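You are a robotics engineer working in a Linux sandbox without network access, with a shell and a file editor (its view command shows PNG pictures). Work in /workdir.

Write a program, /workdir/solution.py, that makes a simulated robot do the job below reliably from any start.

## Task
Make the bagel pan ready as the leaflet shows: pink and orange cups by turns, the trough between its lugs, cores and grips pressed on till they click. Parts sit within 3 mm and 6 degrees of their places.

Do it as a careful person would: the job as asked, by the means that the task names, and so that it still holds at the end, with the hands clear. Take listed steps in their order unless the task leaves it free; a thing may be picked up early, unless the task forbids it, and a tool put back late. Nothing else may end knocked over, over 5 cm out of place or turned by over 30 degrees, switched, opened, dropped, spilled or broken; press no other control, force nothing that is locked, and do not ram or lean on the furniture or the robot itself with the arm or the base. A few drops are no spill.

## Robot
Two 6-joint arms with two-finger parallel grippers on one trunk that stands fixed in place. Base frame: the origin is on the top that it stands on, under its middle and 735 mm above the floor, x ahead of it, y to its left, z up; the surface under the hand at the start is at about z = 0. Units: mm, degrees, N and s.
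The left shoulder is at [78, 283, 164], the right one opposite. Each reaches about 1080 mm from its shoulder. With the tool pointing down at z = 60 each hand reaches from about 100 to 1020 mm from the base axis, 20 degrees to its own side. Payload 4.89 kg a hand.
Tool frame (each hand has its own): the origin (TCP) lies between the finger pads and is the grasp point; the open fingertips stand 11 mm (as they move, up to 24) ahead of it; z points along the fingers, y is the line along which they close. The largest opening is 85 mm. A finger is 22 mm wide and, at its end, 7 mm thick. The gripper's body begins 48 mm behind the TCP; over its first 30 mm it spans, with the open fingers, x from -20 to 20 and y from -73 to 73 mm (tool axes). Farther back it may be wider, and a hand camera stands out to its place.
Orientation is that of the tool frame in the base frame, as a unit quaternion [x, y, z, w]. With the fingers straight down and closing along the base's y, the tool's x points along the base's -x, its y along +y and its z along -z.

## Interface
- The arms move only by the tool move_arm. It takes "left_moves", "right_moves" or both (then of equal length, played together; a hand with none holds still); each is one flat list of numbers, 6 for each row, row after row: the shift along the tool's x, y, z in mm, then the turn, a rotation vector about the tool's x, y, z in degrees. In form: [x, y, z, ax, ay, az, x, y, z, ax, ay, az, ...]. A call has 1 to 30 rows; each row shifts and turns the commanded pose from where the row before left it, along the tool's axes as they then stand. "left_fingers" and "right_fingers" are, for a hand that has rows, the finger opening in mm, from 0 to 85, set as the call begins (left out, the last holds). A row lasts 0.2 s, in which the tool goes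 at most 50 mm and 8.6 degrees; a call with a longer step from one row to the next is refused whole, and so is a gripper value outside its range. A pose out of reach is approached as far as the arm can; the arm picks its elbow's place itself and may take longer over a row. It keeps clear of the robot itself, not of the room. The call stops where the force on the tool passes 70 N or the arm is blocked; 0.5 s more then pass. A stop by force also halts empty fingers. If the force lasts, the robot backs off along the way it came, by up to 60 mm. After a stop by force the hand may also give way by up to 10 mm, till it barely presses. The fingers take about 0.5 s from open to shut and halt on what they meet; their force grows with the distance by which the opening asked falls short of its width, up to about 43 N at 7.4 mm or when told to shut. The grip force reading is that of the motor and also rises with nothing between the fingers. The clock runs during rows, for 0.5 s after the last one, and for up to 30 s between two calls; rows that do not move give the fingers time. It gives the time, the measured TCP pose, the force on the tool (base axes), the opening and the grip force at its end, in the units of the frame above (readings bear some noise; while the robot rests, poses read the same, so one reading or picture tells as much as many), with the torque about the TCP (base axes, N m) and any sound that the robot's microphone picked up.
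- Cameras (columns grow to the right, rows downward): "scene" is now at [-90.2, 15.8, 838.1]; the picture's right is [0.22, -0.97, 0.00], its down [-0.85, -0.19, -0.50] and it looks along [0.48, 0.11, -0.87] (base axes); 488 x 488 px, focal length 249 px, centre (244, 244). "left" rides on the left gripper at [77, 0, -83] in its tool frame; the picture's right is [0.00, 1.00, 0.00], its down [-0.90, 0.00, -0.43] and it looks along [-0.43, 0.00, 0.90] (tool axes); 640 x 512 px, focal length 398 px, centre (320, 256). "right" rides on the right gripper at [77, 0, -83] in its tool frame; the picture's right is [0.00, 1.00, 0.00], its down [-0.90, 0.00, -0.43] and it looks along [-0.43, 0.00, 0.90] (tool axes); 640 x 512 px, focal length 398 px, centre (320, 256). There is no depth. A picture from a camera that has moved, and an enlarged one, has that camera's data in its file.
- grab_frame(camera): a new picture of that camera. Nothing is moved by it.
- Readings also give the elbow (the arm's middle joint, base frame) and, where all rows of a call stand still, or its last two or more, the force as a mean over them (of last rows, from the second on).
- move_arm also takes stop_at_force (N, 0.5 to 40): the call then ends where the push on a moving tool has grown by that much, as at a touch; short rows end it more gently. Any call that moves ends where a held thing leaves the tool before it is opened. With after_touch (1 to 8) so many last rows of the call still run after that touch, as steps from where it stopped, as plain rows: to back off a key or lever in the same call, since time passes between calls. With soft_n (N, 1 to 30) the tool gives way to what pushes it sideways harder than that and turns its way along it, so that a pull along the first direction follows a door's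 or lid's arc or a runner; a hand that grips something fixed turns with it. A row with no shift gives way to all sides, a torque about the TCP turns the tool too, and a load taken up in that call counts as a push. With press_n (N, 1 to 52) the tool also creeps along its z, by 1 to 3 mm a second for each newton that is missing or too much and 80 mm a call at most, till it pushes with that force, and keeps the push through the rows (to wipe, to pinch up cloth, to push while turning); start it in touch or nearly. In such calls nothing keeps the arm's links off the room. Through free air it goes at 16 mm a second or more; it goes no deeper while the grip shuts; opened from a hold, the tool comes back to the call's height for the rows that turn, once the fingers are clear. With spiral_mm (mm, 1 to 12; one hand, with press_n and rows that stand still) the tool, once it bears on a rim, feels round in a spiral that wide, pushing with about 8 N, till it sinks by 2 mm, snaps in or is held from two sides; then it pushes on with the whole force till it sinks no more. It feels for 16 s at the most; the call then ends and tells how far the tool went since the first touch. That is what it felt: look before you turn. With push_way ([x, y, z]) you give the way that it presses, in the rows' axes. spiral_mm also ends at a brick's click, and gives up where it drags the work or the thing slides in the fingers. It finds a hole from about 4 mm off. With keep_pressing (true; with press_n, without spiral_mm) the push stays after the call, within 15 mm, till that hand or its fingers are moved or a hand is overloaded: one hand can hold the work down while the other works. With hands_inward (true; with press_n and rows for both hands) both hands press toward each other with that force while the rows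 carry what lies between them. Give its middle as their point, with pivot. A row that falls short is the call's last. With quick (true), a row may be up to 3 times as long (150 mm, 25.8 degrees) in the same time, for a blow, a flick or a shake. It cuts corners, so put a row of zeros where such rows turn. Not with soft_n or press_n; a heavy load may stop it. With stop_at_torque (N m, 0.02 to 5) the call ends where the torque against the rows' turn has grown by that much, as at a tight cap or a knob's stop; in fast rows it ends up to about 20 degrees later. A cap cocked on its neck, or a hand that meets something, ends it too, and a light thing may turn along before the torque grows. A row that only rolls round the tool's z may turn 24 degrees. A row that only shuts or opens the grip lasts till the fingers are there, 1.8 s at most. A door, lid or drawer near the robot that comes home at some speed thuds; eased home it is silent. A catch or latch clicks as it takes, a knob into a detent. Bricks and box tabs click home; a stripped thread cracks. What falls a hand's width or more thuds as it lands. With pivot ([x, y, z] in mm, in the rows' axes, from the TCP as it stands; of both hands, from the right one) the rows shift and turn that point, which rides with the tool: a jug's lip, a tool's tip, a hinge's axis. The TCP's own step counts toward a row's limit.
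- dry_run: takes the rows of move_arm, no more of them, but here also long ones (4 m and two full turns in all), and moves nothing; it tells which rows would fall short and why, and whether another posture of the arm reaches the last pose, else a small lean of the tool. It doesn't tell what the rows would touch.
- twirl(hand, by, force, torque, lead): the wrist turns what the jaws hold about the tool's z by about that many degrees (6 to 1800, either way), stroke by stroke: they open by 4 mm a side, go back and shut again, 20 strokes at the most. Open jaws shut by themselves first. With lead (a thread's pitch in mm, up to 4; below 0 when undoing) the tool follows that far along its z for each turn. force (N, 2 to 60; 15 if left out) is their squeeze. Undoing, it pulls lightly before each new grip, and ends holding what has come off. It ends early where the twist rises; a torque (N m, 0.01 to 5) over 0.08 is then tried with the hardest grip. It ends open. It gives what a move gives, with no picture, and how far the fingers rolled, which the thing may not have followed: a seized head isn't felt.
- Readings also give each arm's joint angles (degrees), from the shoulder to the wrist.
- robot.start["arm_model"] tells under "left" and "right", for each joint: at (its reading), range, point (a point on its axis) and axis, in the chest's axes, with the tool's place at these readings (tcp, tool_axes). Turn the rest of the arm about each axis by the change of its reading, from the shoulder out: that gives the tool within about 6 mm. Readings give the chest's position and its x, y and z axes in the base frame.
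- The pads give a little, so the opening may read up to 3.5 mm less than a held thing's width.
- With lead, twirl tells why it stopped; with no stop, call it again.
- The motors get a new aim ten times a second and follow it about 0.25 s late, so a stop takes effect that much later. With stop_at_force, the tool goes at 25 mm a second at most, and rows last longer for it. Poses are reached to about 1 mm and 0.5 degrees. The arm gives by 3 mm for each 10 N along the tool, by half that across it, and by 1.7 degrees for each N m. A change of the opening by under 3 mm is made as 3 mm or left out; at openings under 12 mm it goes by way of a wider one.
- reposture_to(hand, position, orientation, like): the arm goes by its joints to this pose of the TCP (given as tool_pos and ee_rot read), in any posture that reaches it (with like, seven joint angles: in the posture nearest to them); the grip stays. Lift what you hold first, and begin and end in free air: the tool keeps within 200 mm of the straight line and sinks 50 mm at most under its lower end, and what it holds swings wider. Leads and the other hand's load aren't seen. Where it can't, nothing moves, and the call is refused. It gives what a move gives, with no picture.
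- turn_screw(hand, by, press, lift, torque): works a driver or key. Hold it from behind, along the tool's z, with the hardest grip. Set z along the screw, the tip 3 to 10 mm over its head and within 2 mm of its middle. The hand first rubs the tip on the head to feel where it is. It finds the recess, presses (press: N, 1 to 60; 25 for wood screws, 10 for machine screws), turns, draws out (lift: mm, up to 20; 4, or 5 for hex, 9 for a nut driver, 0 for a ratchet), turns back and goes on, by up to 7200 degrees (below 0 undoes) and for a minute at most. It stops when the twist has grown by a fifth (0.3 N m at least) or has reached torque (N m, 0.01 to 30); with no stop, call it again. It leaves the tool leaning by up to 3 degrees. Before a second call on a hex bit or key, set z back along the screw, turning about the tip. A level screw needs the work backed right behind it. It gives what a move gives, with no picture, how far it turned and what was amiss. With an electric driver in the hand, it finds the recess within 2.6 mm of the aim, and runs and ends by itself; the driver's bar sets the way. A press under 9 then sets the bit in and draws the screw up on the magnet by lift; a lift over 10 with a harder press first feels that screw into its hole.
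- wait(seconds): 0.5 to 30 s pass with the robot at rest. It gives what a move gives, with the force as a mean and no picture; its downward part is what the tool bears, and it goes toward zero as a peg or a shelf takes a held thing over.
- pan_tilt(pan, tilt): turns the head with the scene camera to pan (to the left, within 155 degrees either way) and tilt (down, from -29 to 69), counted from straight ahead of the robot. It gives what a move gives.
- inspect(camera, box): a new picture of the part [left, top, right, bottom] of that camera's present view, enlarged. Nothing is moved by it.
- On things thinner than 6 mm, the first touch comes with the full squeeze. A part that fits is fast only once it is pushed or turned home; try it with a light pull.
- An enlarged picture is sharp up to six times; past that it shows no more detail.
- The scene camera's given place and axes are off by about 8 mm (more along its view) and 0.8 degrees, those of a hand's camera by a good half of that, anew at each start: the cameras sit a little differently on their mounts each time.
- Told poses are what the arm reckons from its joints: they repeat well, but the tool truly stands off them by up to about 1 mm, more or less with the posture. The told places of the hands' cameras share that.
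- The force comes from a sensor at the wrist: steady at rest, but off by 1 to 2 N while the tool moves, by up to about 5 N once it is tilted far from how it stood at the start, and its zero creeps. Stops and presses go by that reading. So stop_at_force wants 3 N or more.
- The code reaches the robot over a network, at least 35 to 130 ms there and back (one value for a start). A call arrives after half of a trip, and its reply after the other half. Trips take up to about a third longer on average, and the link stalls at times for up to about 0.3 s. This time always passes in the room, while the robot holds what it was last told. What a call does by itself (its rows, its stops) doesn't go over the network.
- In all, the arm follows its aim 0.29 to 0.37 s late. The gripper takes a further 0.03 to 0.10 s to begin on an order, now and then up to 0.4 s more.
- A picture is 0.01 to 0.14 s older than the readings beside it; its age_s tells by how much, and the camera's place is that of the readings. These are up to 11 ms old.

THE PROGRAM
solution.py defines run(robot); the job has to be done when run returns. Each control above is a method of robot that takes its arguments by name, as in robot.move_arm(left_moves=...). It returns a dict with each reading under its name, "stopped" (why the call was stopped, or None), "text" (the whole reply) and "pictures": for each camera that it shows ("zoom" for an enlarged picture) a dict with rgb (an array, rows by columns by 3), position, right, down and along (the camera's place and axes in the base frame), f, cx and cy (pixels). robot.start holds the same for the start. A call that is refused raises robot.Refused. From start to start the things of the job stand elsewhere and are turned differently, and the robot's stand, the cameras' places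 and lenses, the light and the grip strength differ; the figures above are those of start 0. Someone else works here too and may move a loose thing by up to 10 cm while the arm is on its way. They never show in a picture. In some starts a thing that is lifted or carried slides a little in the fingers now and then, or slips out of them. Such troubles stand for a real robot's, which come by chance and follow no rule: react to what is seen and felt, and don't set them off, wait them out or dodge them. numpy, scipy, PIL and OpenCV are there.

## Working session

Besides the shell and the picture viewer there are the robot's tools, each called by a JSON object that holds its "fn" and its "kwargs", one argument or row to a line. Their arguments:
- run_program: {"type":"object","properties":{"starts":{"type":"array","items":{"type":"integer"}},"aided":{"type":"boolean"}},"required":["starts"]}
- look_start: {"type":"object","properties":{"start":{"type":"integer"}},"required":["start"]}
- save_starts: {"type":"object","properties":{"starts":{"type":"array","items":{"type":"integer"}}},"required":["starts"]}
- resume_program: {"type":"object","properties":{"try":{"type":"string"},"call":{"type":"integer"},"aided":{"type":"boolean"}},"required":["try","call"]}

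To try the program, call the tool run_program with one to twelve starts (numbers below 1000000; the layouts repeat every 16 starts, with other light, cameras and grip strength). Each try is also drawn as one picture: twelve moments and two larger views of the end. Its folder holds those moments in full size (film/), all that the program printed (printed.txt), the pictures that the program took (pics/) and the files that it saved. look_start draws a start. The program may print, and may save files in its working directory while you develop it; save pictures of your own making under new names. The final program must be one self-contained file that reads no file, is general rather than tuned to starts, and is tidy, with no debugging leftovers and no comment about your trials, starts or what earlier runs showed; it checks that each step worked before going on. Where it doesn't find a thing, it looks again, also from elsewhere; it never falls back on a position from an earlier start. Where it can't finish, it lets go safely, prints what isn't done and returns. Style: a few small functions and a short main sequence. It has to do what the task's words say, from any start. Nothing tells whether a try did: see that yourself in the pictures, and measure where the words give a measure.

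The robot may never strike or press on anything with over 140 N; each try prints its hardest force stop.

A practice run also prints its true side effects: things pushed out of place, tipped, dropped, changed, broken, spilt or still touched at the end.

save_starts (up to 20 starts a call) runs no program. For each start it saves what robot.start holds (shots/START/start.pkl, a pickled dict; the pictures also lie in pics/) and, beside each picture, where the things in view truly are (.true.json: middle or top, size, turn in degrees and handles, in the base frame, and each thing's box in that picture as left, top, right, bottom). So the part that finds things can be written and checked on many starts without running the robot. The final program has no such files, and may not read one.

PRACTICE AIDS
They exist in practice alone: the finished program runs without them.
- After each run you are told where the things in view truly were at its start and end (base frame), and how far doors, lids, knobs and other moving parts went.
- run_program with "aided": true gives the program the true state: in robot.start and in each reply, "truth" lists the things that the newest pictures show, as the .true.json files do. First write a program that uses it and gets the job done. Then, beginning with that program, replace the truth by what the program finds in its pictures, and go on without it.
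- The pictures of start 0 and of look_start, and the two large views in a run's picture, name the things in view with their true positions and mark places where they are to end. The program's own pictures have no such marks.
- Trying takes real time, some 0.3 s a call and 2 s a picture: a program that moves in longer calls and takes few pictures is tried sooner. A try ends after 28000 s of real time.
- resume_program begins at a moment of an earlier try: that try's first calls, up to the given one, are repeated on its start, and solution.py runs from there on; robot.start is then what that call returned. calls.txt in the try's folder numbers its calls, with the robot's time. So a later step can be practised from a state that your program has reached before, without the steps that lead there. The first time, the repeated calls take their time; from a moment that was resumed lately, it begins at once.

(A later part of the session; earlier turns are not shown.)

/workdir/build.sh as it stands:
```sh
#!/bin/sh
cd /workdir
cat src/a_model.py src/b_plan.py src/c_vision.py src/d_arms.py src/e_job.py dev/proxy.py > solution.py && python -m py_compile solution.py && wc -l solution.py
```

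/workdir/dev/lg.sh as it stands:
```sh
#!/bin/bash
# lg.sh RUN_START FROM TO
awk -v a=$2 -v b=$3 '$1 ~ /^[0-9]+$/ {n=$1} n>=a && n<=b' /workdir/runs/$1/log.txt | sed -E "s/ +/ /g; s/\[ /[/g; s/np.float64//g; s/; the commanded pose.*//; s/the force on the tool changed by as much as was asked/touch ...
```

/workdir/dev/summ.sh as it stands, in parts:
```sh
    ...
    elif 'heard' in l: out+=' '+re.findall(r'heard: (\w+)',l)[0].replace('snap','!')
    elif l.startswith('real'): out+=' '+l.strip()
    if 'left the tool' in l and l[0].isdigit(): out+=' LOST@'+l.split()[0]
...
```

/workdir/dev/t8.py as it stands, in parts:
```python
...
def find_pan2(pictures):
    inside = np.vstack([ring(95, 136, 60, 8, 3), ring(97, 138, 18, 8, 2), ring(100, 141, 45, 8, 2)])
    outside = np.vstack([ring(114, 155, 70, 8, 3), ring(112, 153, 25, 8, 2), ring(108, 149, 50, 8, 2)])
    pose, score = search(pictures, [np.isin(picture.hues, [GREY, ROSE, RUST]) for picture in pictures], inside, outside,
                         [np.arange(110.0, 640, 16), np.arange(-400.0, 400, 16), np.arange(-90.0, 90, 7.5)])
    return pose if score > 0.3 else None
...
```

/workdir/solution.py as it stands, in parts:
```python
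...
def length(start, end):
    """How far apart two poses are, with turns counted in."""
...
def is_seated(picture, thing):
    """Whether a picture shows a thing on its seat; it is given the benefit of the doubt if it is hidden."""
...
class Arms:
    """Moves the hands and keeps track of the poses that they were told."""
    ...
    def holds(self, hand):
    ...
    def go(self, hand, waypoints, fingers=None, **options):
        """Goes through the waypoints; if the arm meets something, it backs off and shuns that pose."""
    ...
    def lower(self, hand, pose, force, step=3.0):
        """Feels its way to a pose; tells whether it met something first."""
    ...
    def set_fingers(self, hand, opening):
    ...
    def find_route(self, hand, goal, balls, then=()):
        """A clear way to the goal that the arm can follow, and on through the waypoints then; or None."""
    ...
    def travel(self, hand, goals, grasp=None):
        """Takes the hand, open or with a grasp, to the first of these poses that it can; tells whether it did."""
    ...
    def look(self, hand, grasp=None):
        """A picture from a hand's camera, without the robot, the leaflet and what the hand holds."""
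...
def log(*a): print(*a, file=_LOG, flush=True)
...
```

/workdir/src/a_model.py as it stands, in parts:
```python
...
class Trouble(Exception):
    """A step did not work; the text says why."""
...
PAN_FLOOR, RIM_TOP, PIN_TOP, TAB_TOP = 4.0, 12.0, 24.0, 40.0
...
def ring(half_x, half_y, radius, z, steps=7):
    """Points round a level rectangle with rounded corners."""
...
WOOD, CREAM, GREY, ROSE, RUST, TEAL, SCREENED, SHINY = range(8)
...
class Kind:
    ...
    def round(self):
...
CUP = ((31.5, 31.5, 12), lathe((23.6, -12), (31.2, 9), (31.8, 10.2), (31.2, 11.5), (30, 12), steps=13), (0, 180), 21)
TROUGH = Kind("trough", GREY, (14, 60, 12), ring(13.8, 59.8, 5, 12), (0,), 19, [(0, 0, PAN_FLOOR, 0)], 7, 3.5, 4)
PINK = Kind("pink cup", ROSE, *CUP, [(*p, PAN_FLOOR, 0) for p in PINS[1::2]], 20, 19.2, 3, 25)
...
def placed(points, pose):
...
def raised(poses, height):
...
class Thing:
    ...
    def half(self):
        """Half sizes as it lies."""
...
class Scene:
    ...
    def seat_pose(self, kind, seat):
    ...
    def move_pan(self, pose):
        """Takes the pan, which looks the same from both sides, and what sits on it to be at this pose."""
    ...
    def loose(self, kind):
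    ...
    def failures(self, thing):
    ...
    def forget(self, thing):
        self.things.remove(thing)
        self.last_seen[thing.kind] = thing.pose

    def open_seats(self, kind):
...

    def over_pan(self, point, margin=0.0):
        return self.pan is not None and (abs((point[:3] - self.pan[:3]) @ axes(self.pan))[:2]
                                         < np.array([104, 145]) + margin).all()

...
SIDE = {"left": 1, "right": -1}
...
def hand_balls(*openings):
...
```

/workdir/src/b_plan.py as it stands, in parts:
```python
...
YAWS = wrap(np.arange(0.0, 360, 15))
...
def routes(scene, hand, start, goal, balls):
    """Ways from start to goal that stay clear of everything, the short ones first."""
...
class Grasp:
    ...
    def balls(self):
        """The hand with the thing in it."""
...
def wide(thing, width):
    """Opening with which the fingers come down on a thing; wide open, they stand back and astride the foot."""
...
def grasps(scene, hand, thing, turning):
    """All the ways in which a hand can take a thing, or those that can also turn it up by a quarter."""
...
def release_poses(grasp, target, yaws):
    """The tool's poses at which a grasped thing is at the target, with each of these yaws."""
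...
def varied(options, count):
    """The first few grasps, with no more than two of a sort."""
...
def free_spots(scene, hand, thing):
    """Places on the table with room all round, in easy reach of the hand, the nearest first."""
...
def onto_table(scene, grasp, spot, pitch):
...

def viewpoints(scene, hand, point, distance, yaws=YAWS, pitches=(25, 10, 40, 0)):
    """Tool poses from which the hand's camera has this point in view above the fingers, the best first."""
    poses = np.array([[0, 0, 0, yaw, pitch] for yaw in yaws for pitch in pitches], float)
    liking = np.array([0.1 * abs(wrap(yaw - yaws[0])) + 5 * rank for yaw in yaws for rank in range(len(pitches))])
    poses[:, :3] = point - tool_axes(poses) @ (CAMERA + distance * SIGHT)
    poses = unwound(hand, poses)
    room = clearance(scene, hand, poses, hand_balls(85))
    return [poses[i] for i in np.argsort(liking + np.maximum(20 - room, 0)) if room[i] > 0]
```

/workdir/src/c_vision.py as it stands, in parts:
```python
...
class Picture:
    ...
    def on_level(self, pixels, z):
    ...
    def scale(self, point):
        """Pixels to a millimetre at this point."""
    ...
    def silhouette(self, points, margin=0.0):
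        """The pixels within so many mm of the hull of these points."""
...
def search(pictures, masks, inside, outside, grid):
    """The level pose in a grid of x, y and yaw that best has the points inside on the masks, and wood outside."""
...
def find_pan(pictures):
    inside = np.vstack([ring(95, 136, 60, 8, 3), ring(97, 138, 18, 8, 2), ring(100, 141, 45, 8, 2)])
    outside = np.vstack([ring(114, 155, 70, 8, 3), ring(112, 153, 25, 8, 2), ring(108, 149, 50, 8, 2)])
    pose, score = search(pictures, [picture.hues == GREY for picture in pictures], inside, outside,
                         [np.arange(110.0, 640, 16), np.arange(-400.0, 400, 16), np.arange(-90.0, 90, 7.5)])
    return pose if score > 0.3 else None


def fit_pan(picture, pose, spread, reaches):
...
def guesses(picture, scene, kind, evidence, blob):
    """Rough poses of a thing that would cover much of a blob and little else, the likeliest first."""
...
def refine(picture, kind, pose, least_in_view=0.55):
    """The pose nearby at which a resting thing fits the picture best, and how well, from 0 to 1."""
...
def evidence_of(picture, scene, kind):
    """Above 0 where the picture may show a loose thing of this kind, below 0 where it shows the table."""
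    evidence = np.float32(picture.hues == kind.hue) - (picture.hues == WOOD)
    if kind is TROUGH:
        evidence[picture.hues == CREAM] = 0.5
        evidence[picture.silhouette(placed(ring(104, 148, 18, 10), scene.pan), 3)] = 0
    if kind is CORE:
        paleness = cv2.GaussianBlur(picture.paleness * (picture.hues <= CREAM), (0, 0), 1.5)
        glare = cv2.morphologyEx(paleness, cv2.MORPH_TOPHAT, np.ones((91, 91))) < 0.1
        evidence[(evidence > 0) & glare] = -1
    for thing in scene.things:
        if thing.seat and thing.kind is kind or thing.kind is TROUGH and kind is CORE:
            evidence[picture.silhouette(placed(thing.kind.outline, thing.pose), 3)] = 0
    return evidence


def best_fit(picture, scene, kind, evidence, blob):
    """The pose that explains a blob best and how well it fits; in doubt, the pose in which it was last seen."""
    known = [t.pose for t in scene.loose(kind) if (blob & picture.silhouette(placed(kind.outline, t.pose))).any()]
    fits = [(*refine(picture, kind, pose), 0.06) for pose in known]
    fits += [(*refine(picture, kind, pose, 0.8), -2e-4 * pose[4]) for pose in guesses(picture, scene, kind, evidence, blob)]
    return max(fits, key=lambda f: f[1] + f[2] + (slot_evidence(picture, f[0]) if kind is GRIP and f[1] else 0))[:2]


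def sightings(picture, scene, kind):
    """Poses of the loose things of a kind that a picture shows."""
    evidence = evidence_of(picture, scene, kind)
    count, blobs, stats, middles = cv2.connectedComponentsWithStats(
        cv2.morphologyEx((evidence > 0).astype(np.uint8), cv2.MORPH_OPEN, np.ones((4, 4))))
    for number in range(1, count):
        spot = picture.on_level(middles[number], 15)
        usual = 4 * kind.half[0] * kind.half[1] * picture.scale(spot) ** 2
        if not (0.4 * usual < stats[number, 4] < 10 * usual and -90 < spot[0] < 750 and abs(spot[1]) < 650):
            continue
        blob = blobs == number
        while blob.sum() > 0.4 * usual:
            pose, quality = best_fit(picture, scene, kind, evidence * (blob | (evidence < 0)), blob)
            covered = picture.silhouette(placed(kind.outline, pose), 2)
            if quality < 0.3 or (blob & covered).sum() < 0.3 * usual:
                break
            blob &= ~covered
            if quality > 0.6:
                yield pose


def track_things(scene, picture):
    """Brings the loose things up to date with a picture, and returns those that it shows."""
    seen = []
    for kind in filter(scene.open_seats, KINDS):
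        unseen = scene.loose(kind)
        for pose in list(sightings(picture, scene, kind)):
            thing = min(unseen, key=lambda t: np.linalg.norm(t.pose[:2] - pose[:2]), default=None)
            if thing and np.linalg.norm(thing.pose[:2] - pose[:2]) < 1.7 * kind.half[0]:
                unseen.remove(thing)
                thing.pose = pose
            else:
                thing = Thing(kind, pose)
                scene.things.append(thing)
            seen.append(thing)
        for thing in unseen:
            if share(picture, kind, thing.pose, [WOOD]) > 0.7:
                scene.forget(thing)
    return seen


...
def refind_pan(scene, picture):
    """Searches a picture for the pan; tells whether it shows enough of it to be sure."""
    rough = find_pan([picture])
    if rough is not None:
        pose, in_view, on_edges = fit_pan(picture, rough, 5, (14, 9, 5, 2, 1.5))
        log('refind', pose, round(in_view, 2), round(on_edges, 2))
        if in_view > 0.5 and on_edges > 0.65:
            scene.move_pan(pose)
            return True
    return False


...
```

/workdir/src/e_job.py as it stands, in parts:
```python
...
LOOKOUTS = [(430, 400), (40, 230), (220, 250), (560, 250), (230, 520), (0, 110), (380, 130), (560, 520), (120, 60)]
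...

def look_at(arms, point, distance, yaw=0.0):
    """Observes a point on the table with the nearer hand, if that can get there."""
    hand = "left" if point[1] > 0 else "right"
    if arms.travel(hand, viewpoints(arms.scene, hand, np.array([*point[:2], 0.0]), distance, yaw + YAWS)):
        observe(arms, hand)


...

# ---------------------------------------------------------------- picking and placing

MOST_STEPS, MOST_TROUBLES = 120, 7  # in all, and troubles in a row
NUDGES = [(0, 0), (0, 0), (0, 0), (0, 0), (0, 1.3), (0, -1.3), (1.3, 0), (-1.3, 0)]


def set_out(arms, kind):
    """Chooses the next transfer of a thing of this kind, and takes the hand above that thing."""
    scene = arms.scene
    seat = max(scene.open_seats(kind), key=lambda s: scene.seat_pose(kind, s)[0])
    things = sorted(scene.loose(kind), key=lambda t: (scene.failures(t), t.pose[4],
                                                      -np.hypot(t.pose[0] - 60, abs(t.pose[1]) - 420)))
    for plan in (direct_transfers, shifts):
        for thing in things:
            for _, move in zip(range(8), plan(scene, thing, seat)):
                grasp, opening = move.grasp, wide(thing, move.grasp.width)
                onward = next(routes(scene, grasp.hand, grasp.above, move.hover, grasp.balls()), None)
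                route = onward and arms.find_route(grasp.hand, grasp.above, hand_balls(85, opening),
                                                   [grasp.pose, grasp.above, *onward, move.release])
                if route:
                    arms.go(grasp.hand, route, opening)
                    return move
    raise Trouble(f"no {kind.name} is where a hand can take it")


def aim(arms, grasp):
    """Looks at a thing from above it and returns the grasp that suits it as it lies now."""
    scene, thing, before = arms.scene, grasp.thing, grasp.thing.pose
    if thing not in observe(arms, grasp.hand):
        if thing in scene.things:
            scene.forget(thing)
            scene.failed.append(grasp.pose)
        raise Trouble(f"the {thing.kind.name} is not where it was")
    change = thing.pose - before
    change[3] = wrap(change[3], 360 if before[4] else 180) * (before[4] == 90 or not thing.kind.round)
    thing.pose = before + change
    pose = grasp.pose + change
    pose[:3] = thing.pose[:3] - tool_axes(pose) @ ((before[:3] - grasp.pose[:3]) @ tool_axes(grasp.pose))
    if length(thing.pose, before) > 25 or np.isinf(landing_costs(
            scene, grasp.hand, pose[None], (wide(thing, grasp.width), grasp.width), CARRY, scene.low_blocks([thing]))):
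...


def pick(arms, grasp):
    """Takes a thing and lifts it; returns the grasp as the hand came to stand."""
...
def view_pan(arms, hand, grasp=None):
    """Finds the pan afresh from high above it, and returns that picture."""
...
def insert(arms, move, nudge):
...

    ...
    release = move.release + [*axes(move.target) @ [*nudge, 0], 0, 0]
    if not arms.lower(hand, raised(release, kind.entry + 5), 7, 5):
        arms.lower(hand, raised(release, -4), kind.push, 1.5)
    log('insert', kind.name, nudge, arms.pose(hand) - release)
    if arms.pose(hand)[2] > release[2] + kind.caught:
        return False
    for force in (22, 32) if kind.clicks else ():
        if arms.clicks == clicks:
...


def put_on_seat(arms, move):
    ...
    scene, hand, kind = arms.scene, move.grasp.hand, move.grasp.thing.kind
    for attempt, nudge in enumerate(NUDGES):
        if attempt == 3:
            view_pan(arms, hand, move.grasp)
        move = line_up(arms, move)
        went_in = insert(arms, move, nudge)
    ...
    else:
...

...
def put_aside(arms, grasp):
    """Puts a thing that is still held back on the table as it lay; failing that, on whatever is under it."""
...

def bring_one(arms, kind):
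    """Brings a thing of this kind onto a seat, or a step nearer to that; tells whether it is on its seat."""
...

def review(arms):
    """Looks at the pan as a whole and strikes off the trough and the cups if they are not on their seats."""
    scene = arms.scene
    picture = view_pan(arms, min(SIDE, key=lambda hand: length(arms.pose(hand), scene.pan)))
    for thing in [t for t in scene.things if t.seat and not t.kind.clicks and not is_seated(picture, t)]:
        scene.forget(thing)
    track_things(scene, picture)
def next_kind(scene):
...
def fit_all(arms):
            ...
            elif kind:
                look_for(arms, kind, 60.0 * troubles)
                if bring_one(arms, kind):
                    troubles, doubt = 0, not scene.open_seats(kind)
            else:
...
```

```bash
cd /workdir && python3 - <<'E'
def sub(f,a,b):
    s=open(f).read(); assert s.count(a)==1,(f,a,s.count(a)); open(f,'w').write(s.replace(a,b))
V='src/c_vision.py'; J='src/e_job.py'; A='src/a_model.py'; B='src/b_plan.py'
sub(A,"[(0, 0, PAN_FLOOR, 0)], 7, 3.5, 4)","[(0, 0, PAN_FLOOR, 0)], 7, 1.8, 4)")
sub(A,'''    def over_pan(self''','''    def lacks(self, kind):
        return len(self.loose(kind)) < len(self.open_seats(kind))

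    def over_pan(self''')
sub(V,'''    pose, score = search(pictures, [picture.hues == GREY for picture in pictures], inside, outside,
''','''    pose, score = search(pictures, [np.isin(picture.hues, [GREY, ROSE, RUST]) for picture in pictures], inside, outside,
''')
sub(V,'''    rough = find_pan([picture])
    if rough is not None:
        pose, in_view, on_edges = fit_pan(picture, rough, 5, (14, 9, 5, 2, 1.5))
        log('refind', pose, round(in_view, 2), round(on_edges, 2))
        if in_view > 0.5 and on_edges > 0.65:
            scene.move_pan(pose)
            return True
    return False
''','''    fits = [fit_pan(picture, rough, 5, (14, 9, 5, 2, 1.5))
            for rough in (scene.pan, find_pan([picture])) if rough is not None]
    pose, in_view, on_edges = max(fits, key=lambda f: f[2])
    log('refind', pose, round(in_view, 2), round(on_edges, 2))
    sure = in_view > 0.5 and on_edges > 0.65
    if sure:
        scene.move_pan(pose)
    return sure
''')
sub(V,'''        evidence[picture.silhouette(placed(ring(104, 148, 18, 10), scene.pan), 3)] = 0
''','''        evidence[picture.silhouette(placed(ring(104, 148, 18, 10), scene.pan), 3)] = 0
        floor = picture.silhouette(placed(ring(94, 135, 18, 10), scene.pan)) & (picture.hues != SCREENED)
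        shine = floor & (picture.brightness > np.median(picture.brightness[floor] if floor.any() else 0) + 0.5)
        evidence[cv2.morphologyEx(np.uint8(shine), cv2.MORPH_CLOSE, np.ones((25, 25))) > 0] = 1
''')
s=open(V).read(); i=s.index('def sightings'); j=s.index('def track_things')
s=s[:i]+'''def patches(picture, kind, evidence):
    """Blobs of evidence that are fit in size and place, each with the area in pixels that one thing has there."""
    count, blobs, stats, middles = cv2.connectedComponentsWithStats(
        cv2.morphologyEx(np.uint8(evidence > 0), cv2.MORPH_OPEN, np.ones((4, 4))))
    for number in range(1, count):
        spot = picture.on_level(middles[number], 15)
        usual = 4 * kind.half[0] * kind.half[1] * picture.scale(spot) ** 2
        if 0.4 * usual < stats[number, 4] < 10 * usual and -90 < spot[0] < 750 and abs(spot[1]) < 650:
            yield blobs == number, usual


def sightings(picture, scene, kind):
    """Poses of the loose things of a kind that a picture shows."""
    evidence = evidence_of(picture, scene, kind)
    for blob, usual in patches(picture, kind, evidence):
        while blob.sum() > 0.4 * usual:
            pose, quality = best_fit(picture, scene, kind, evidence, blob)
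            covered = picture.silhouette(placed(kind.outline, pose), 2)
            if quality < 0.3 or (blob & covered).sum() < 0.3 * usual:
                break
            blob &= ~covered
            if quality > 0.6:
                yield pose


def stray(picture, scene, kind):
    """A thing that lies askew: the patch of its colour nearest to where it went missing that nothing else explains."""
    evidence, poses = evidence_of(picture, scene, kind), []
    for thing in scene.loose(kind):
        evidence[picture.silhouette(placed(kind.outline, thing.pose), 4)] = 0
    for blob, _ in patches(picture, kind, evidence):
        pose, _ = best_fit(picture, scene, kind, evidence, blob)
        poses.append(np.array([*picture.on_level(np.argwhere(blob).mean(0)[::-1], pose[2] + 3), *pose[3:]]))
    pose = min(poses, key=lambda p: np.linalg.norm(p[:2] - scene.last_seen[kind][:2]), default=None)
    return None if pose is None else Thing(kind, pose)


'''+s[j:]
s=s.replace('''    known = [t.pose for t in scene.loose(kind) if (blob & picture.silhouette(placed(kind.outline, t.pose))).any()]
    fits = [(*refine(picture, kind, pose), 0.06) for pose in known]
    fits += [(*refine(picture, kind, pose, 0.8), -2e-4 * pose[4]) for pose in guesses(picture, scene, kind, evidence, blob)]
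''','''    known = [t.pose for t in scene.loose(kind) if (blob & picture.silhouette(placed(kind.outline, t.pose))).any()]
    rough = guesses(picture, scene, kind, evidence * (blob | (evidence < 0)), blob)
    fits = ([(*refine(picture, kind, pose), 0.06) for pose in known]
            + [(*refine(picture, kind, pose, 0.8), -2e-4 * pose[4]) for pose in rough])
''')
open(V,'w').write(s)
sub(B,'''def viewpoints(''','''def clearings(scene, thing):
    """Transfers that put a thing down on any free place, the best first."""
    moves = [onto_table(scene, grasp, spot, thing.pose[4]) for hand in SIDE
             for spot in free_spots(scene, hand, thing)[:2] for grasp in varied(grasps(scene, hand, thing, False), 4)]
    return sorted(filter(None, moves), key=lambda move: move.cost)


def viewpoints(''')
s=open(J).read()
i=s.index('def look_at'); j=s.index('# ---------------------------------------------------------------- picking')
s=s[:i]+'''def look_at(arms, point, distance, yaw):
    """Observes a point on the table with the nearer hand, if that can get there, and returns the picture."""
    hand = "left" if point[1] > 0 else "right"
    if not arms.travel(hand, viewpoints(arms.scene, hand, np.array([*point[:2], 0.0]), distance, yaw + YAWS)):
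        return None
    picture = arms.look(hand)
    track_things(arms.scene, picture)
    return picture


def look_for(arms, kind, yaw=0.0):
    """Looks over the table, part by part, while things of a kind are lacking or only such as could not be picked."""
    scene = arms.scene
    first = 1 if sum(thing.pose[1] for thing in scene.loose(kind)) > 0 else -1
    for x, y in [(x, y * side) for side in (first, -first) for x, y in LOOKOUTS]:
        if scene.lacks(kind) or min(map(scene.failures, scene.loose(kind)), default=0) > 1:
            look_at(arms, (x, y), 340, yaw - 90 * np.sign(y) * (x < 150))


def look_for_lost(arms, kind, yaw):
    """Looks round the place where a thing went missing, then closer; returns the thing if it lies askew."""
    scene, thing = arms.scene, None
    for distance in (340, 250):
        if not (scene.lacks(kind) and kind in scene.last_seen):
            return None
        picture = look_at(arms, scene.last_seen[kind], distance, yaw)
        thing = picture and stray(picture, scene, kind)
        if thing:
            scene.last_seen[kind] = thing.pose
    return thing if scene.lacks(kind) else None


'''+s[j:]
i=s.index('def set_out'); j=s.index('def aim')
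s=s[:i]+'''def approach(arms, moves):
    """Takes a hand above the thing of the first of these transfers that the arm can make, and returns that one."""
    for _, move in zip(range(8), moves):
        grasp = move.grasp
        opening = wide(grasp.thing, grasp.width)
        onward = next(routes(arms.scene, grasp.hand, grasp.above, move.hover, grasp.balls()), None)
        route = onward and arms.find_route(grasp.hand, grasp.above, hand_balls(85, opening),
                                           [grasp.pose, grasp.above, *onward, move.release])
        if route:
            arms.go(grasp.hand, route, opening)
            return move
    return None


def set_out(arms, kind):
    """Chooses the next transfer of a thing of this kind, and takes a hand above that thing."""
    scene = arms.scene
    seat = max(scene.open_seats(kind), key=lambda s: scene.seat_pose(kind, s)[0])
    things = sorted(scene.loose(kind), key=lambda t: (not scene.over_pan(t.pose), scene.failures(t), t.pose[4],
                                                      -np.hypot(t.pose[0] - 60, abs(t.pose[1]) - 420)))
    for plan in (direct_transfers, shifts):
        for thing in things:
            if move := approach(arms, plan(scene, thing, seat)):
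                return move
    raise Trouble(f"no {kind.name} is where a hand can take it")


'''+s[j:]
i=s.index('def bring_one'); j=s.index('def review')
s=s[:i]+'''def bring_one(arms, kind, yaw):
    """Brings a thing of this kind onto a seat, or a step nearer to that; tells whether it is on its seat."""
    scene, askew = arms.scene, look_for_lost(arms, kind, yaw)
    if askew and scene.failures(askew) < 4 and (move := approach(arms, clearings(scene, askew))):
        grasp = move.grasp
        log('MOVE', '!' + kind.name, move.grasp.hand, move.grasp.thing.pose, move.grasp.pose, '->', move.target, move.release, move.seat, round(move.cost))
    else:
        look_for(arms, kind, yaw)
        move = set_out(arms, kind)
        log('MOVE', kind.name, move.grasp.hand, move.grasp.thing.pose, move.grasp.pose, '->', move.target, move.release, move.seat, round(move.cost))
        grasp = aim(arms, move.grasp)
    grasp = pick(arms, grasp)
    move = replace(move, grasp=grasp, release=release_poses(grasp, move.target, [move.target[3]])[0])
    try:
        (put_on_seat if move.seat else put_on_table)(arms, move)
    except Trouble as trouble:
        log('TROUBLE0', trouble)
        put_aside(arms, grasp)
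        raise
    return bool(move.seat)


'''+s[j:]
open(J,'w').write(s)
sub(J,'''                look_for(arms, kind, 60.0 * troubles)
                if bring_one(arms, kind):
''','''                if bring_one(arms, kind, 60.0 * troubles):
''')
sub(J,'''    for attempt, nudge in enumerate(NUDGES):
        if attempt == 3:
            view_pan(arms, hand, move.grasp)
''','''    for nudge in NUDGES:
''')
sub(J,"NUDGES = [(0, 0), (0, 0), (0, 0), (0, 0), (0, 1.3), (0, -1.3), (1.3, 0), (-1.3, 0)]","NUDGES = [(0, 0), (0, 0), (1.3, 0), (-1.3, 0), (0, 1.3), (0, -1.3)]")
sub(J,'''    if not arms.lower(hand, raised(release, kind.entry + 5), 7, 5):
        arms.lower(hand, raised(release, -4), kind.push, 1.5)
    log('insert', kind.name, nudge, arms.pose(hand) - release)
    if arms.pose(hand)[2] > release[2] + kind.caught:
        return False
''','''    met = (arms.lower(hand, raised(release, kind.entry + 5), 7, 5)
           or arms.lower(hand, raised(release, -5), kind.push, 1.5))
    log('insert', kind.name, nudge, arms.pose(hand) - release)
    if not met or arms.pose(hand)[2] > release[2] + kind.entry + 9:
        raise Trouble(f"the {kind.name} has slid in the fingers, or something is in its way")
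    if arms.pose(hand)[2] > release[2] + kind.caught:
        return False
''')
sub(J,'''        if thing in scene.things:
            scene.forget(thing)
            scene.failed.append(grasp.pose)
''','''        if thing in scene.things:
            scene.failed.append(grasp.pose)
        scene.forget(thing)
''')
sub(A,'''        self.things.remove(thing)
''','''        self.things = [t for t in self.things if t is not thing]
''')
E
./build.sh; python3 dev/lint.py solution.py
```

```text
1451 solution.py
undefined set()
unused {'__getattr__', '__init__', '_'}
long [938, 1087, 1107, 1347, 1351, 1421, 1434, 1435, 1442, 1443, 1446]
```

```bash
cd /workdir && python3 - <<'E'
def sub(f,a,b):
    s=open(f).read(); assert s.count(a)==1,(f,a,s.count(a)); open(f,'w').write(s.replace(a,b))
J='src/e_job.py'
sub(J,'''    """Looks at the pan as a whole and strikes off the trough and the cups if they are not on their seats."""''','''    """Looks at the pan as a whole and strikes off the things that no click holds if they are not on their seats."""''')
sub(J,'''    for thing in [t for t in scene.things if t.seat and not t.kind.clicks and not is_seated(picture, t)]:
''','''    fast = [t.seat[:2] for t in scene.things if t.seat and t.kind.clicks]
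    for thing in [t for t in scene.things if t.seat and t.seat[:2] not in fast and not is_seated(picture, t)]:
''')
E
cat > dev/x_drop.py <<'E'

_follow = Arms.follow
_rng = None
_drops = {}
def _follow2(self, hand, waypoints, fingers=None, step=40.0, **options):
    global _rng
    if _rng is None: _rng = np.random.default_rng(int(abs(self.robot.start['left_tool_pos'][0] * 1000 + self.robot.start['pictures']['left']['f'] * 1000)))
    kind = next_kind(self.scene); far = np.linalg.norm(waypoints[-1][:2] - self.pose(hand)[:2]) > 100
    if fingers is None and not options and self.holds(hand) and far and self.scene.over_pan(waypoints[-1], 10) and waypoints[-1][2] < 120 and _drops.get(kind, 0) < 1 and _rng.random() < DROP.get(kind.name, 0):
        _drops[kind] = _drops.get(kind, 0) + 1
        path = self.path(hand, waypoints, 10, 7.5)
        over = [i for i, p in enumerate(path) if self.scene.over_pan(p, 15)]
        cut = over[_rng.integers(len(over))]
        _follow(self, hand, [w for w in waypoints[:-1] if np.argmin(length(path, w)) < cut] + [path[cut]])
        self.set_fingers(hand, min(85, self.opening(hand) + 24)); self.set_fingers(hand, 0)
        log('DROPPED', kind.name, path[cut], 'left the tool')
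        return 'the held thing left the tool'
    return _follow(self, hand, waypoints, fingers, step, **options)
Arms.follow = _follow2
DROP = {'trough': 0.8, 'pink cup': 0.6, 'orange cup': 0.6, 'core': 0.3, 'grip': 0.7}
MOST_TROUBLES = 5
E
./build.sh; cat dev/x_drop.py >> solution.py; python3 -m py_compile solution.py; sed -i "s/elif l.startswith('real')/elif l.startswith('DROPPED'): out+=' DROP'\n    elif l.startswith('real')/" dev/summ.sh
```

```text
1452 solution.py
```

{"fn": "run_program", "kwargs": {
  "starts": [48,49,54,55,56,58],
  "aided": true
}}

```text
start 48: the program ran to its end; ended at 106 s after 84 calls; force stops 0; side effects: none; picture: runs/027_start48/film.png
truly, at the start (base frame, mm): bagel pan middle [328.0, 120.0, 20.0], turned -89.0 degrees; orange ring cup middle [293.0, 346.0, 12.0], turned 108.0 degrees; pink ring cup middle [383.0, 471.0, 12.0], turned -90.0 degrees; pink ring cup middle [424.0, 325.0, 12.0], turned -93.0 degrees; orange ring cup middle [558.0, 445.0, 12.0], turned -92.0 degrees; steam trough middle [406.0, -175.0, 12.0], turned -80.0 degrees; centre core middle [469.0, 0.0, 17.0], turned -114.0 degrees; handle grip middle [565.0, -138.0, 13.0], turned -69.0 degrees; handle grip middle [575.0, -197.0, 13.0], turned -99.0 degrees; leaflet middle [622.0, 121.0, 133.0], turned -95.0 degrees
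truly, at the end (base frame, mm): bagel pan middle [328.0, 120.0, 20.0], turned -89.0 degrees; orange ring cup middle [293.0, 346.0, 12.0], turned 108.0 degrees; pink ring cup middle [383.0, 471.0, 12.0], turned -90.0 degrees; orange ring cup middle [302.0, 466.0, 12.0], turned 92.0 degrees; pink ring cup middle [424.0, 325.0, 12.0], turned -93.0 degrees; orange ring cup middle [558.0, 445.0, 12.0], turned -92.0 degrees; steam trough middle [357.0, 41.0, 19.0], turned -102.0 degrees; centre core middle [304.0, -105.0, 17.0], turned -119.0 degrees; centre core middle [469.0, 0.0, 17.0], turned -114.0 degrees; centre core middle [286.0, -179.0, 17.0], turned -68.0 degrees; centre core middle [345.0, -126.0, 17.0], turned -87.0 degrees; handle grip middle [565.0, -138.0, 13.0], turned -69.0 degrees; handle grip middle [575.0, -197.0, 13.0], turned -99.0 degrees; leaflet middle [622.0, 121.0, 133.0], turned -95.0 degrees
Stopped: no trough is where a hand can take it. Not fitted: 1 x trough, 3 x pink cup, 3 x orange cup, 6 x core, 2 x grip.

start 49: the program ran to its end; ended at 341 s after 225 calls; force stops 0; side effects: none; picture: runs/027_start49/film.png
truly, at the start (base frame, mm): bagel pan middle [327.0, -31.0, 20.0], turned -85.0 degrees; pink ring cup middle [221.0, 185.0, 12.0], turned -72.0 degrees; orange ring cup middle [351.0, 175.0, 12.0], turned -87.0 degrees; pink ring cup middle [410.0, 286.0, 12.0], turned 9.0 degrees; orange ring cup middle [223.0, 305.0, 12.0], turned -104.0 degrees; pink ring cup middle [443.0, 179.0, 12.0], turned -79.0 degrees; orange ring cup middle [550.0, 300.0, 12.0], turned -171.0 degrees; steam trough middle [426.0, -295.0, 12.0], turned -82.0 degrees; handle grip middle [500.0, -290.0, 13.0], turned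 -84.0 degrees; handle grip middle [534.0, -353.0, 9.0], turned 58.0 degrees; leaflet middle [624.0, -39.0, 133.0], turned -95.0 degrees
truly, at the end (base frame, mm): bagel pan middle [327.0, -31.0, 20.0], turned -85.0 degrees; pink ring cup middle [221.0, 185.0, 12.0], turned -72.0 degrees; orange ring cup middle [351.0, 175.0, 12.0], turned -87.0 degrees; pink ring cup middle [410.0, 286.0, 12.0], turned 9.0 degrees; orange ring cup middle [223.0, 305.0, 12.0], turned -104.0 degrees; pink ring cup middle [443.0, 179.0, 12.0], turned -79.0 degrees; orange ring cup middle [550.0, 300.0, 12.0], turned -171.0 degrees; steam trough middle [394.0, -425.0, 14.0], turned 0.0 degrees; centre core middle [174.0, -134.0, 17.0], turned -111.0 degrees; centre core middle [275.0, -325.0, 17.0], turned -91.0 degrees; centre core middle [272.0, -243.0, 17.0], turned -110.0 degrees; centre core middle [265.0, -380.0, 10.0], turned -5.0 degrees; centre core middle [324.0, -316.0, 17.0], turned -103.0 degrees; handle grip middle [500.0, -290.0, 13.0], turned -84.0 degrees; handle grip middle [534.0, -353.0, 9.0], turned 58.0 degrees
Stopped: the trough is not where it was. Not fitted: 1 x trough, 3 x pink cup, 3 x orange cup, 6 x core, 2 x grip.

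start 54: the program ran to its end; ended at 117 s after 92 calls; force stops 0; side effects: none; picture: runs/027_start54/film.png
truly, at the start (base frame, mm): bagel pan middle [364.0, 105.0, 20.0], turned -80.0 degrees; orange ring cup middle [313.0, 338.0, 12.0], turned -90.0 degrees; pink ring cup middle [394.0, 427.0, 12.0], turned -89.0 degrees; pink ring cup middle [480.0, 322.0, 12.0], turned -97.0 degrees; orange ring cup middle [498.0, 418.0, 12.0], turned -116.0 degrees; steam trough middle [420.0, -151.0, 12.0], turned -72.0 degrees; centre core middle [170.0, 1.0, 10.0], turned -70.0 degrees; centre core middle [223.0, -174.0, 10.0], turned 97.0 degrees; centre core middle [303.0, -198.0, 17.0], turned -76.0 degrees; centre core middle [427.0, -255.0, 17.0], turned -129.0 degrees; handle grip middle [502.0, -169.0, 13.0], turned -94.0 degrees; handle grip middle [527.0, -253.0, 13.0], turned -88.0 degrees; leaflet middle [635.0, 144.0, 133.0], turned -90.0 degrees
truly, at the end (base frame, mm): bagel pan middle [364.0, 105.0, 20.0], turned -80.0 degrees; orange ring cup middle [313.0, 338.0, 12.0], turned -90.0 degrees; pink ring cup middle [394.0, 427.0, 12.0], turned -89.0 degrees; orange ring cup middle [196.0, 405.0, 12.0], turned 156.0 degrees; pink ring cup middle [480.0, 322.0, 12.0], turned -97.0 degrees; orange ring cup middle [498.0, 418.0, 12.0], turned -116.0 degrees; steam trough middle [310.0, -350.0, 12.0], turned 0.0 degrees; centre core middle [170.0, 1.0, 10.0], turned -70.0 degrees; centre core middle [223.0, -174.0, 10.0], turned 97.0 degrees; centre core middle [303.0, -198.0, 17.0], turned -76.0 degrees; centre core middle [292.0, -130.0, 17.0], turned -77.0 degrees; centre core middle [353.0, -178.0, 17.0], turned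 -119.0 degrees; centre core middle [427.0, -255.0, 17.0], turned -129.0 degrees; handle grip middle [502.0, -169.0, 13.0], turned -94.0 degrees; handle grip middle [527.0, -253.0, 13.0], turned -88.0 degrees; leaflet middle [635.0, 144.0, 133.0], turned -90.0 degrees
Stopped: no trough is where a hand can take it. Not fitted: 1 x trough, 3 x pink cup, 3 x orange cup, 6 x core, 2 x grip.

start 55: the program ran to its end; ended at 857 s after 573 calls; force stops 0; side effects: none; picture: runs/027_start55/film.png
truly, at the start (base frame, mm): bagel pan middle [394.0, 45.0, 20.0], turned -87.0 degrees; pink ring cup middle [277.0, 254.0, 12.0], turned -95.0 degrees; orange ring cup middle [364.0, 274.0, 12.0], turned -90.0 degrees; pink ring cup middle [395.0, 422.0, 12.0], turned -81.0 degrees; pink ring cup middle [460.0, 268.0, 12.0], turned -84.0 degrees; orange ring cup middle [485.0, 405.0, 12.0], turned -99.0 degrees; steam trough middle [415.0, -208.0, 12.0], turned -83.0 degrees; centre core middle [373.0, -356.0, 10.0], turned 82.0 degrees; centre core middle [292.0, -297.0, 10.0], turned -13.0 degrees; handle grip middle [572.0, -194.0, 9.0], turned -13.0 degrees; handle grip middle [457.0, -318.0, 13.0], turned -84.0 degrees; leaflet middle [619.0, 92.0, 133.0], turned -90.0 degrees
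truly, at the end (base frame, mm): bagel pan middle [394.0, 45.0, 20.0], turned -87.0 degrees; pink ring cup middle [330.0, 131.0, 16.0], turned -114.0 degrees; orange ring cup middle [450.0, 136.0, 16.0], turned -112.0 degrees; pink ring cup middle [337.0, -45.0, 16.0], turned -25.0 degrees; orange ring cup middle [334.0, 43.0, 16.0], turned -56.0 degrees; pink ring cup middle [454.0, 48.0, 16.0], turned -81.0 degrees; orange ring cup middle [458.0, -40.0, 16.0], turned -43.0 degrees; steam trough middle [394.0, 46.0, 16.0], turned -88.0 degrees; centre core middle [457.0, -40.0, 26.0], turned -56.0 degrees; centre core middle [450.0, 136.0, 26.0], turned -71.0 degrees; centre core middle [338.0, -45.0, 26.0], turned -83.0 degrees; centre core middle [444.0, -1.0, 13.0], turned 148.0 degrees; centre core middle [454.0, 48.0, 26.0], turned -64.0 degrees; handle grip middle [572.0, -194.0, 9.0], turned -13.0 degrees; handle grip middle [457.0, -318.0, 13.0], turned -84.0 degrees; leaflet middle [619.0, 92.0, 133.0], turned -90.0 degrees
Stopped: no core is where a hand can take it. Not fitted: 1 x core, 2 x grip.

start 56: the program ran to its end; ended at 618 s after 438 calls; force stops 0; side effects: none; picture: runs/027_start56/film.png
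truly, at the start (base frame, mm): bagel pan middle [341.0, 11.0, 20.0], turned 90.0 degrees; pink ring cup middle [213.0, 252.0, 12.0], turned -69.0 degrees; orange ring cup middle [373.0, 233.0, 12.0], turned -106.0 degrees; pink ring cup middle [401.0, 325.0, 12.0], turned -92.0 degrees; orange ring cup middle [230.0, 351.0, 12.0], turned -95.0 degrees; pink ring cup middle [497.0, 188.0, 12.0], turned -91.0 degrees; orange ring cup middle [600.0, 314.0, 12.0], turned -56.0 degrees; steam trough middle [429.0, -300.0, 12.0], turned -82.0 degrees; centre core middle [182.0, -250.0, 17.0], turned -76.0 degrees; centre core middle [282.0, -219.0, 10.0], turned 42.0 degrees; centre core middle [345.0, -271.0, 17.0], turned -80.0 degrees; centre core middle [232.0, -342.0, 17.0], turned -86.0 degrees; handle grip middle [463.0, -181.0, 13.0], turned -103.0 degrees; handle grip middle [523.0, -263.0, 9.0], turned 170.0 degrees; leaflet middle [644.0, 7.0, 133.0], turned -89.0 degrees
truly, at the end (base frame, mm): bagel pan middle [341.0, 11.0, 20.0], turned 90.0 degrees; pink ring cup middle [280.0, -78.0, 16.0], turned -54.0 degrees; orange ring cup middle [400.0, -78.0, 16.0], turned -131.0 degrees; pink ring cup middle [282.0, 100.0, 16.0], turned -154.0 degrees; orange ring cup middle [281.0, 11.0, 16.0], turned -126.0 degrees; pink ring cup middle [401.0, 10.0, 16.0], turned -91.0 degrees; orange ring cup middle [401.0, 98.0, 16.0], turned -53.0 degrees; steam trough middle [341.0, 10.0, 16.0], turned -91.0 degrees; centre core middle [268.0, -91.0, 31.0], turned -65.0 degrees; centre core middle [281.0, 11.0, 26.0], turned 69.0 degrees; centre core middle [400.0, -78.0, 26.0], turned -98.0 degrees; handle grip middle [463.0, -181.0, 13.0], turned -103.0 degrees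; handle grip middle [523.0, -263.0, 9.0], turned 170.0 degrees
Stopped: no core is where a hand can take it. Not fitted: 1 x core, 2 x grip.

start 58: the program ran to its end; ended at 550 s after 401 calls; force stops 0; side effects: none; picture: runs/027_start58/film.png
truly, at the start (base frame, mm): bagel pan middle [326.0, 50.0, 20.0], turned -118.0 degrees; pink ring cup middle [240.0, 280.0, 12.0], turned -89.0 degrees; orange ring cup middle [377.0, 279.0, 12.0], turned -94.0 degrees; pink ring cup middle [393.0, 376.0, 12.0], turned -89.0 degrees; orange ring cup middle [254.0, 394.0, 12.0], turned 42.0 degrees; pink ring cup middle [471.0, 290.0, 12.0], turned -87.0 degrees; orange ring cup middle [504.0, 405.0, 12.0], turned -77.0 degrees; steam trough middle [405.0, -227.0, 12.0], turned -91.0 degrees; centre core middle [272.0, -168.0, 17.0], turned -107.0 degrees; centre core middle [196.0, -198.0, 17.0], turned -72.0 degrees; centre core middle [260.0, -274.0, 17.0], turned -55.0 degrees; centre core middle [347.0, -169.0, 17.0], turned -111.0 degrees; centre core middle [287.0, -228.0, 17.0], turned -66.0 degrees; centre core middle [339.0, -317.0, 10.0], turned -26.0 degrees; handle grip middle [537.0, -209.0, 13.0], turned -110.0 degrees; handle grip middle [411.0, -333.0, 13.0], turned -82.0 degrees
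truly, at the end (base frame, mm): bagel pan middle [327.0, 51.0, 20.0], turned -118.0 degrees; pink ring cup middle [232.0, 2.0, 16.0], turned -90.0 degrees; orange ring cup middle [337.0, -55.0, 16.0], turned -103.0 degrees; pink ring cup middle [316.0, 157.0, 16.0], turned -88.0 degrees; orange ring cup middle [273.0, 79.0, 16.0], turned 51.0 degrees; pink ring cup middle [379.0, 22.0, 16.0], turned 75.0 degrees; orange ring cup middle [421.0, 99.0, 16.0], turned -133.0 degrees; steam trough middle [327.0, 51.0, 16.0], turned -119.0 degrees; centre core middle [379.0, 22.0, 26.0], turned -110.0 degrees; centre core middle [303.0, 111.0, 31.0], turned -46.0 degrees; centre core middle [316.0, 157.0, 26.0], turned -54.0 degrees; centre core middle [421.0, 100.0, 26.0], turned -108.0 degrees; centre core middle [337.0, -55.0, 26.0], turned -63.0 degrees; handle grip middle [537.0, -209.0, 13.0], turned -110.0 degrees; handle grip middle [411.0, -333.0, 13.0], turned -82.0 degrees; leaflet middle [632.0, 100.0, 133.0], turned -90.0 degrees
Stopped: no core is where a hand can take it. Not fitted: 1 x core, 2 x grip.
```

```bash
cd /workdir && dev/summ.sh 027; for s in 48 49 54 55 56 58; do grep -A14 DROPPED runs/027_start$s/log.txt | grep "DROPPED\|look" | awk '/DROPPED/{print; n=0; next} n++<1' | sed -E "s/ +/ /g; s/\[ /[/g" | cut -c1-170; done
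```

```text
027_start48  | tR DROP {the held thing left the tool} {no trough is where a hand can take it} {no trough is where a hand can take it} {no trough is where a hand can take it} {no trough is where a hand can take it} {no trough is where a hand can take it} real 89 cpu 13
027_start49  | tR {the trough is not where it was} | tR DROP {the held thing left the tool} | tR {the trough is not where it was} | !R* | tR {the trough is not where it was} | !R* | tR {the trough is not where it was} | !R* | tR {the trough is not where it was} real 262 cpu 43
027_start54  | tR DROP {the held thing left the tool} {no trough is where a hand can take it} {no trough is where a hand can take it} {no trough is where a hand can take it} {no trough is where a hand can take it} {no trough is where a hand can take it} real 102 cpu 13
027_start55  | tR DROP {the held thing left the tool} | tR -3 {the trough has slid in the fingers, or something is} | tR 0 | pL 18 | pL DROP {the held thing left the tool} | !L* LOST@161 {the fingers did not get hold of the pink cup} | !R* {the fingers did not get hold of the pink cup} | !L* {the fingers did not get hold of the pink cup} | !L* | pL -5 {the pink cup has slid in the fingers, or something i} | pL 17 | pL 17 | oL DROP {the held thing left the tool} | oL {the orange cup is not where it was} | !L* | oL 17 | oL 17 | oL 17 | cR 5 ! | cR DROP {the held thing left the tool} | cR 1 ! | cR 2 ! | cR* {the core is not where it was} | cR* | cR 2 ! | cR* | cR 2 ! {no core is where a hand can take it} {no core is where a hand can take it} {no core is where a hand can take it} {no core is where a hand can take it} {no core is where a hand can take it} {no core is where a hand can take it} real 854 cpu 51
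027_start56  | tR DROP {the held thing left the tool} | tL -0 | pL 17 | pL DROP {the held thing left the tool} | pL 19 | pL 18 | oL 17 | oL {the orange cup is not where it was} | oL 18 | oL DROP {the held thing left the tool} | oL {the orange cup is not where it was} | oL {the orange cup is not where it was} | !L* | oL 17 | cR 2 ! | cR DROP {the held thing left the tool} | cR 2 ! | cR 1 ! | cR 1 ! | cL* | cR 2 ! {no core is where a hand can take it} {no core is where a hand can take it} {no core is where a hand can take it} {no core is where a hand can take it} {no core is where a hand can take it} {no core is where a hand can take it} real 644 cpu 41
027_start58  | tR DROP {the held thing left the tool} | tL {the trough is not where it was} | tL -0 | pL DROP {the held thing left the tool} | pL 17 | pL 17 | pL 18 | oL 17 | oL 17 | oL DROP {the held thing left the tool} | oL 12 | cR 1 ! | cR 1 ! | cR 2 ! | cR DROP {the held thing left the tool} | cR 1 ! | cR* {the core is not where it was} | cR* | cR 1 ! {no core is where a hand can take it} {no core is where a hand can take it} {no core is where a hand can take it} {no core is where a hand can take it} {no core is where a hand can take it} {no core is where a hand can take it} real 542 cpu 37
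DROPPED trough [350.21 34.55 88.73 93.48 -0.02] left the tool
63 look right [350.27 34.27 89.05 93.38 -0.16] steam trough [357.0, 41.0, 19.0] yaw -102.0 tilt 15 rel [-6.2 -6.98 70.24]
DROPPED trough [359.62 -184.83 87.5 -82.86 -0.03] left the tool
69 look right [359.87 -184.84 87.53 -82.97 -0.07] steam trough [394.0, -214.0, 21.0] yaw -99.0 tilt 90 rel [-32.91 30.13 66.69]
DROPPED trough [395.06 -37.87 88.55 -75.69 0.05] left the tool
66 look right [345.46 -349.97 88.47 0. 0.1 ] steam trough [310.0, -350.0, 53.0] yaw 0.0 tilt 6 rel [35.49 0.04 35.61]
DROPPED trough [398.29 -3.89 87.61 -86.5 0. ] left the tool
63 look right [398. -3.58 87.78 -86.51 -0.05] steam trough [399.0, -3.0, 23.0] yaw -84.0 tilt 7 rel [0.62 1.33 65.2 ]
DROPPED pink cup [349.49 51.94 87.21 23.74 0.02] left the tool
147 look left [348.84 51.91 87.56 23.68 -0.08] pink ring cup [349.0, 57.0, 27.0] yaw -49.0 tilt 34 rel [-2.18 4.46 60.61]
DROPPED orange cup [469.41 138.67 87.59 16.08 0.01] left the tool
311 look left [469.53 138.35 87.74 16.24 0.09] orange ring cup [472.0, 139.0, 29.0] yaw -86.0 tilt 21 rel [-2.66 0.19 58.79]
DROPPED core [433.69 27.1 94.61 -3.64 -0.02] left the tool
435 look right [433.37 27.38 94.48 -3.58 -0.08] pink ring cup [454.0, 48.0, 16.0] yaw -81.0 tilt 0 rel [-19.25 21.32 79.12]
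DROPPED trough [340.58 9.87 88.2 -90.4 0. ] left the tool
66 look right [340.65 9.63 88.35 -90.24 -0.11] bagel pan [341.0, 11.0, 20.0] yaw 90.0 tilt 0 rel [1.6 0.4 68.7]
DROPPED pink cup [296.08 124.91 87.2 0.84 -0.01] left the tool
125 look left [295.71 125.17 87.53 0.66 -0. ] pink ring cup [295.0, 127.0, 17.0] yaw -96.0 tilt 2 rel [0.88 1.67 70.7 ]
DROPPED orange cup [262.42 164.75 84.29 -16.18 30.02] left the tool
222 look left [262.49 164.53 84.18 -16.13 30.08] orange ring cup [261.0, 169.0, 19.0] yaw -107.0 tilt 21 rel [-30.12 3.89 57.56]
DROPPED core [275.07 -83.22 94.85 0.12 -0.03] left the tool
321 look right [275.16 -83.26 94.77 0.19 0.06] centre core [268.0, -92.0, 31.0] yaw -66.0 tilt 45 rel [7.01 -8.8 63.7 ]
DROPPED trough [337.87 12.41 88.11 65.21 0.01] left the tool
63 look right [337.52 12.09 88.51 65.3 0.02] steam trough [342.0, 12.0, 16.0] yaw -111.0 tilt 0 rel [-2.13 -4.11 73.3 ]
DROPPED pink cup [430.74 171.08 86.48 -6.42 0. ] left the tool
111 look left [430.58 170.7 86.71 -6.5 -0. ] pink ring cup [400.0, 214.0, 12.0] yaw 151.0 tilt 0 rel [35.26 39.89 74.72]
DROPPED orange cup [278.83 80.11 85.4 0.17 20. ] left the tool
219 look left [278.42 79.97 85.34 0.21 20.1 ] orange ring cup [274.0, 79.0, 16.0] yaw 49.0 tilt 0 rel [-18.97 -1.23 66.53]
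DROPPED core [308.7 128.89 94.81 1.41 10. ] left the tool
315 look right [308.35 128.71 95.46 1.38 10.06] centre core [303.0, 111.0, 31.0] yaw -47.0 tilt 68 rel [-5.9 -17.64 64.59]
```

```bash
cd /workdir && dev/lg.sh 027_start54 56 82 170 | grep -v "n[2-3] {\(f: [0-9.]*\)\?} "; dev/lg.sh 027_start48 63 72 170; ls runs/027_start54/p*.pkl | tail -8
```

```text
57 t79.8 right n4 {} [419.6, -151.5, 88.8] F [-0.1, -0.2, -1.2] w 27.9 24.1
59 t81.5 right n4 {} [394.8, -37.6, 88.0] F [-0.1, -0.6, -1.4] w 27.9 24.0
DROPPED trough [395.06 -37.87 88.55 -75.69 0.05] left the tool
TROUBLE0 the held thing left the tool
65 t90.1 right n12 {} [345.7, -349.9, 88.4] F [-0.1, 0.3, -0.5] w 27.9 23.7
66 look right [345.46 -349.97 88.47 0. 0.1 ] steam trough [310.0, -350.0, 53.0] yaw 0.0 tilt 6 rel [35.49 0.04 35.61]
67 t94.8 right n21 {stop: 4} [346.4, -350.3, 43.4] F [-0.3, -0.4, 0.2] w 27.9 23.8 stopped in row 18 : touch
69 t97.8 right n4 {} [345.2, -349.9, 88.2] F [-0.2, -0.1, -0.8] w 35.4 0.1
71 look right [346.04 -350.18 88.41 -0.11 0. ] steam trough [310.0, -350.0, 12.0] yaw 0.0 tilt 0 rel [35.2 -0.17 76.2 ]
TROUBLE the held thing left the tool
73 t102.2 right n7 {f: 85.0} [368.9, -369.6, 299.6] F [-0.2, -0.1, -1.0] w 85.3 0.0
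75 t104.8 left n9 {f: 85.0} [432.8, 104.4, 179.3] F [-1.7, 0.5, 1.0] w 85.3 0.0
76 look left [433.55 104.32 179.73 0.03 24.99] bagel pan [364.0, 105.0, 20.0] yaw -80.0 tilt 0 rel [-4.84 0.67 173.45]
refind [364.23 104.05 0. 9.73 0. ] 0.91 0.85
TROUBLE no trough is where a hand can take it
79 look left [433.65 103.98 179.67 0.04 24.99] bagel pan [364.0, 105.0, 20.0] yaw -80.0 tilt 0 rel [-4.49 1.61 173.4 ]
refind [364.33 104.69 0. 9.73 0. ] 0.9 0.85
TROUBLE no trough is where a hand can take it
82 look left [433.94 104.7 180.06 0.04 24.99] bagel pan [364.0, 105.0, 20.0] yaw -80.0 tilt 0 rel [-4.4 0.71 174.87]
refind [364.32 104.2 0. 9.74 0. ] 0.9 0.87
TROUBLE no trough is where a hand can take it
63 look right [350.27 34.27 89.05 93.38 -0.16] steam trough [357.0, 41.0, 19.0] yaw -102.0 tilt 15 rel [-6.2 -6.98 70.24]
TROUBLE the held thing left the tool
65 t91.8 right n14 {f: 85.0} [397.1, 120.2, 180.1] F [0.2, -0.6, 0.0] w 84.8 0.1
66 look right [397. 119.99 179.97 0. 24.99] bagel pan [328.0, 120.0, 20.0] yaw -89.0 tilt 0 rel [-4.91 -0.2 174.31]
refind [327.62 119.95 0. 0.67 0. ] 0.89 0.85
TROUBLE no trough is where a hand can take it
68 t93.7 right n2 {f: 85.0} [397.1, 120.2, 180.1] F [0.5, -0.6, 0.2] w 84.8 0.1
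69 look right [397.23 120.02 179.97 0.03 24.99] bagel pan [328.0, 120.0, 20.0] yaw -89.0 tilt 0 rel [-4.91 -0.13 174.31]
refind [327.63 119.99 0. 0.66 0. ] 0.89 0.86
TROUBLE no trough is where a hand can take it
71 t95.7 right n2 {f: 85.0} [397.1, 120.2, 180.1] F [0.4, -0.7, 0.3] w 84.8 0.1
72 look right [397.23 120.05 179.97 0.03 24.99] bagel pan [328.0, 120.0, 20.0] yaw -89.0 tilt 0 rel [-4.91 -0.13 174.31]
refind [327.62 119.93 0. 0.66 0. ] 0.89 0.85
TROUBLE no trough is where a hand can take it
runs/027_start54/p052.pkl
runs/027_start54/p066.pkl
runs/027_start54/p071.pkl
runs/027_start54/p076.pkl
runs/027_start54/p079.pkl
runs/027_start54/p082.pkl
runs/027_start54/p085.pkl
runs/027_start54/p088.pkl
```

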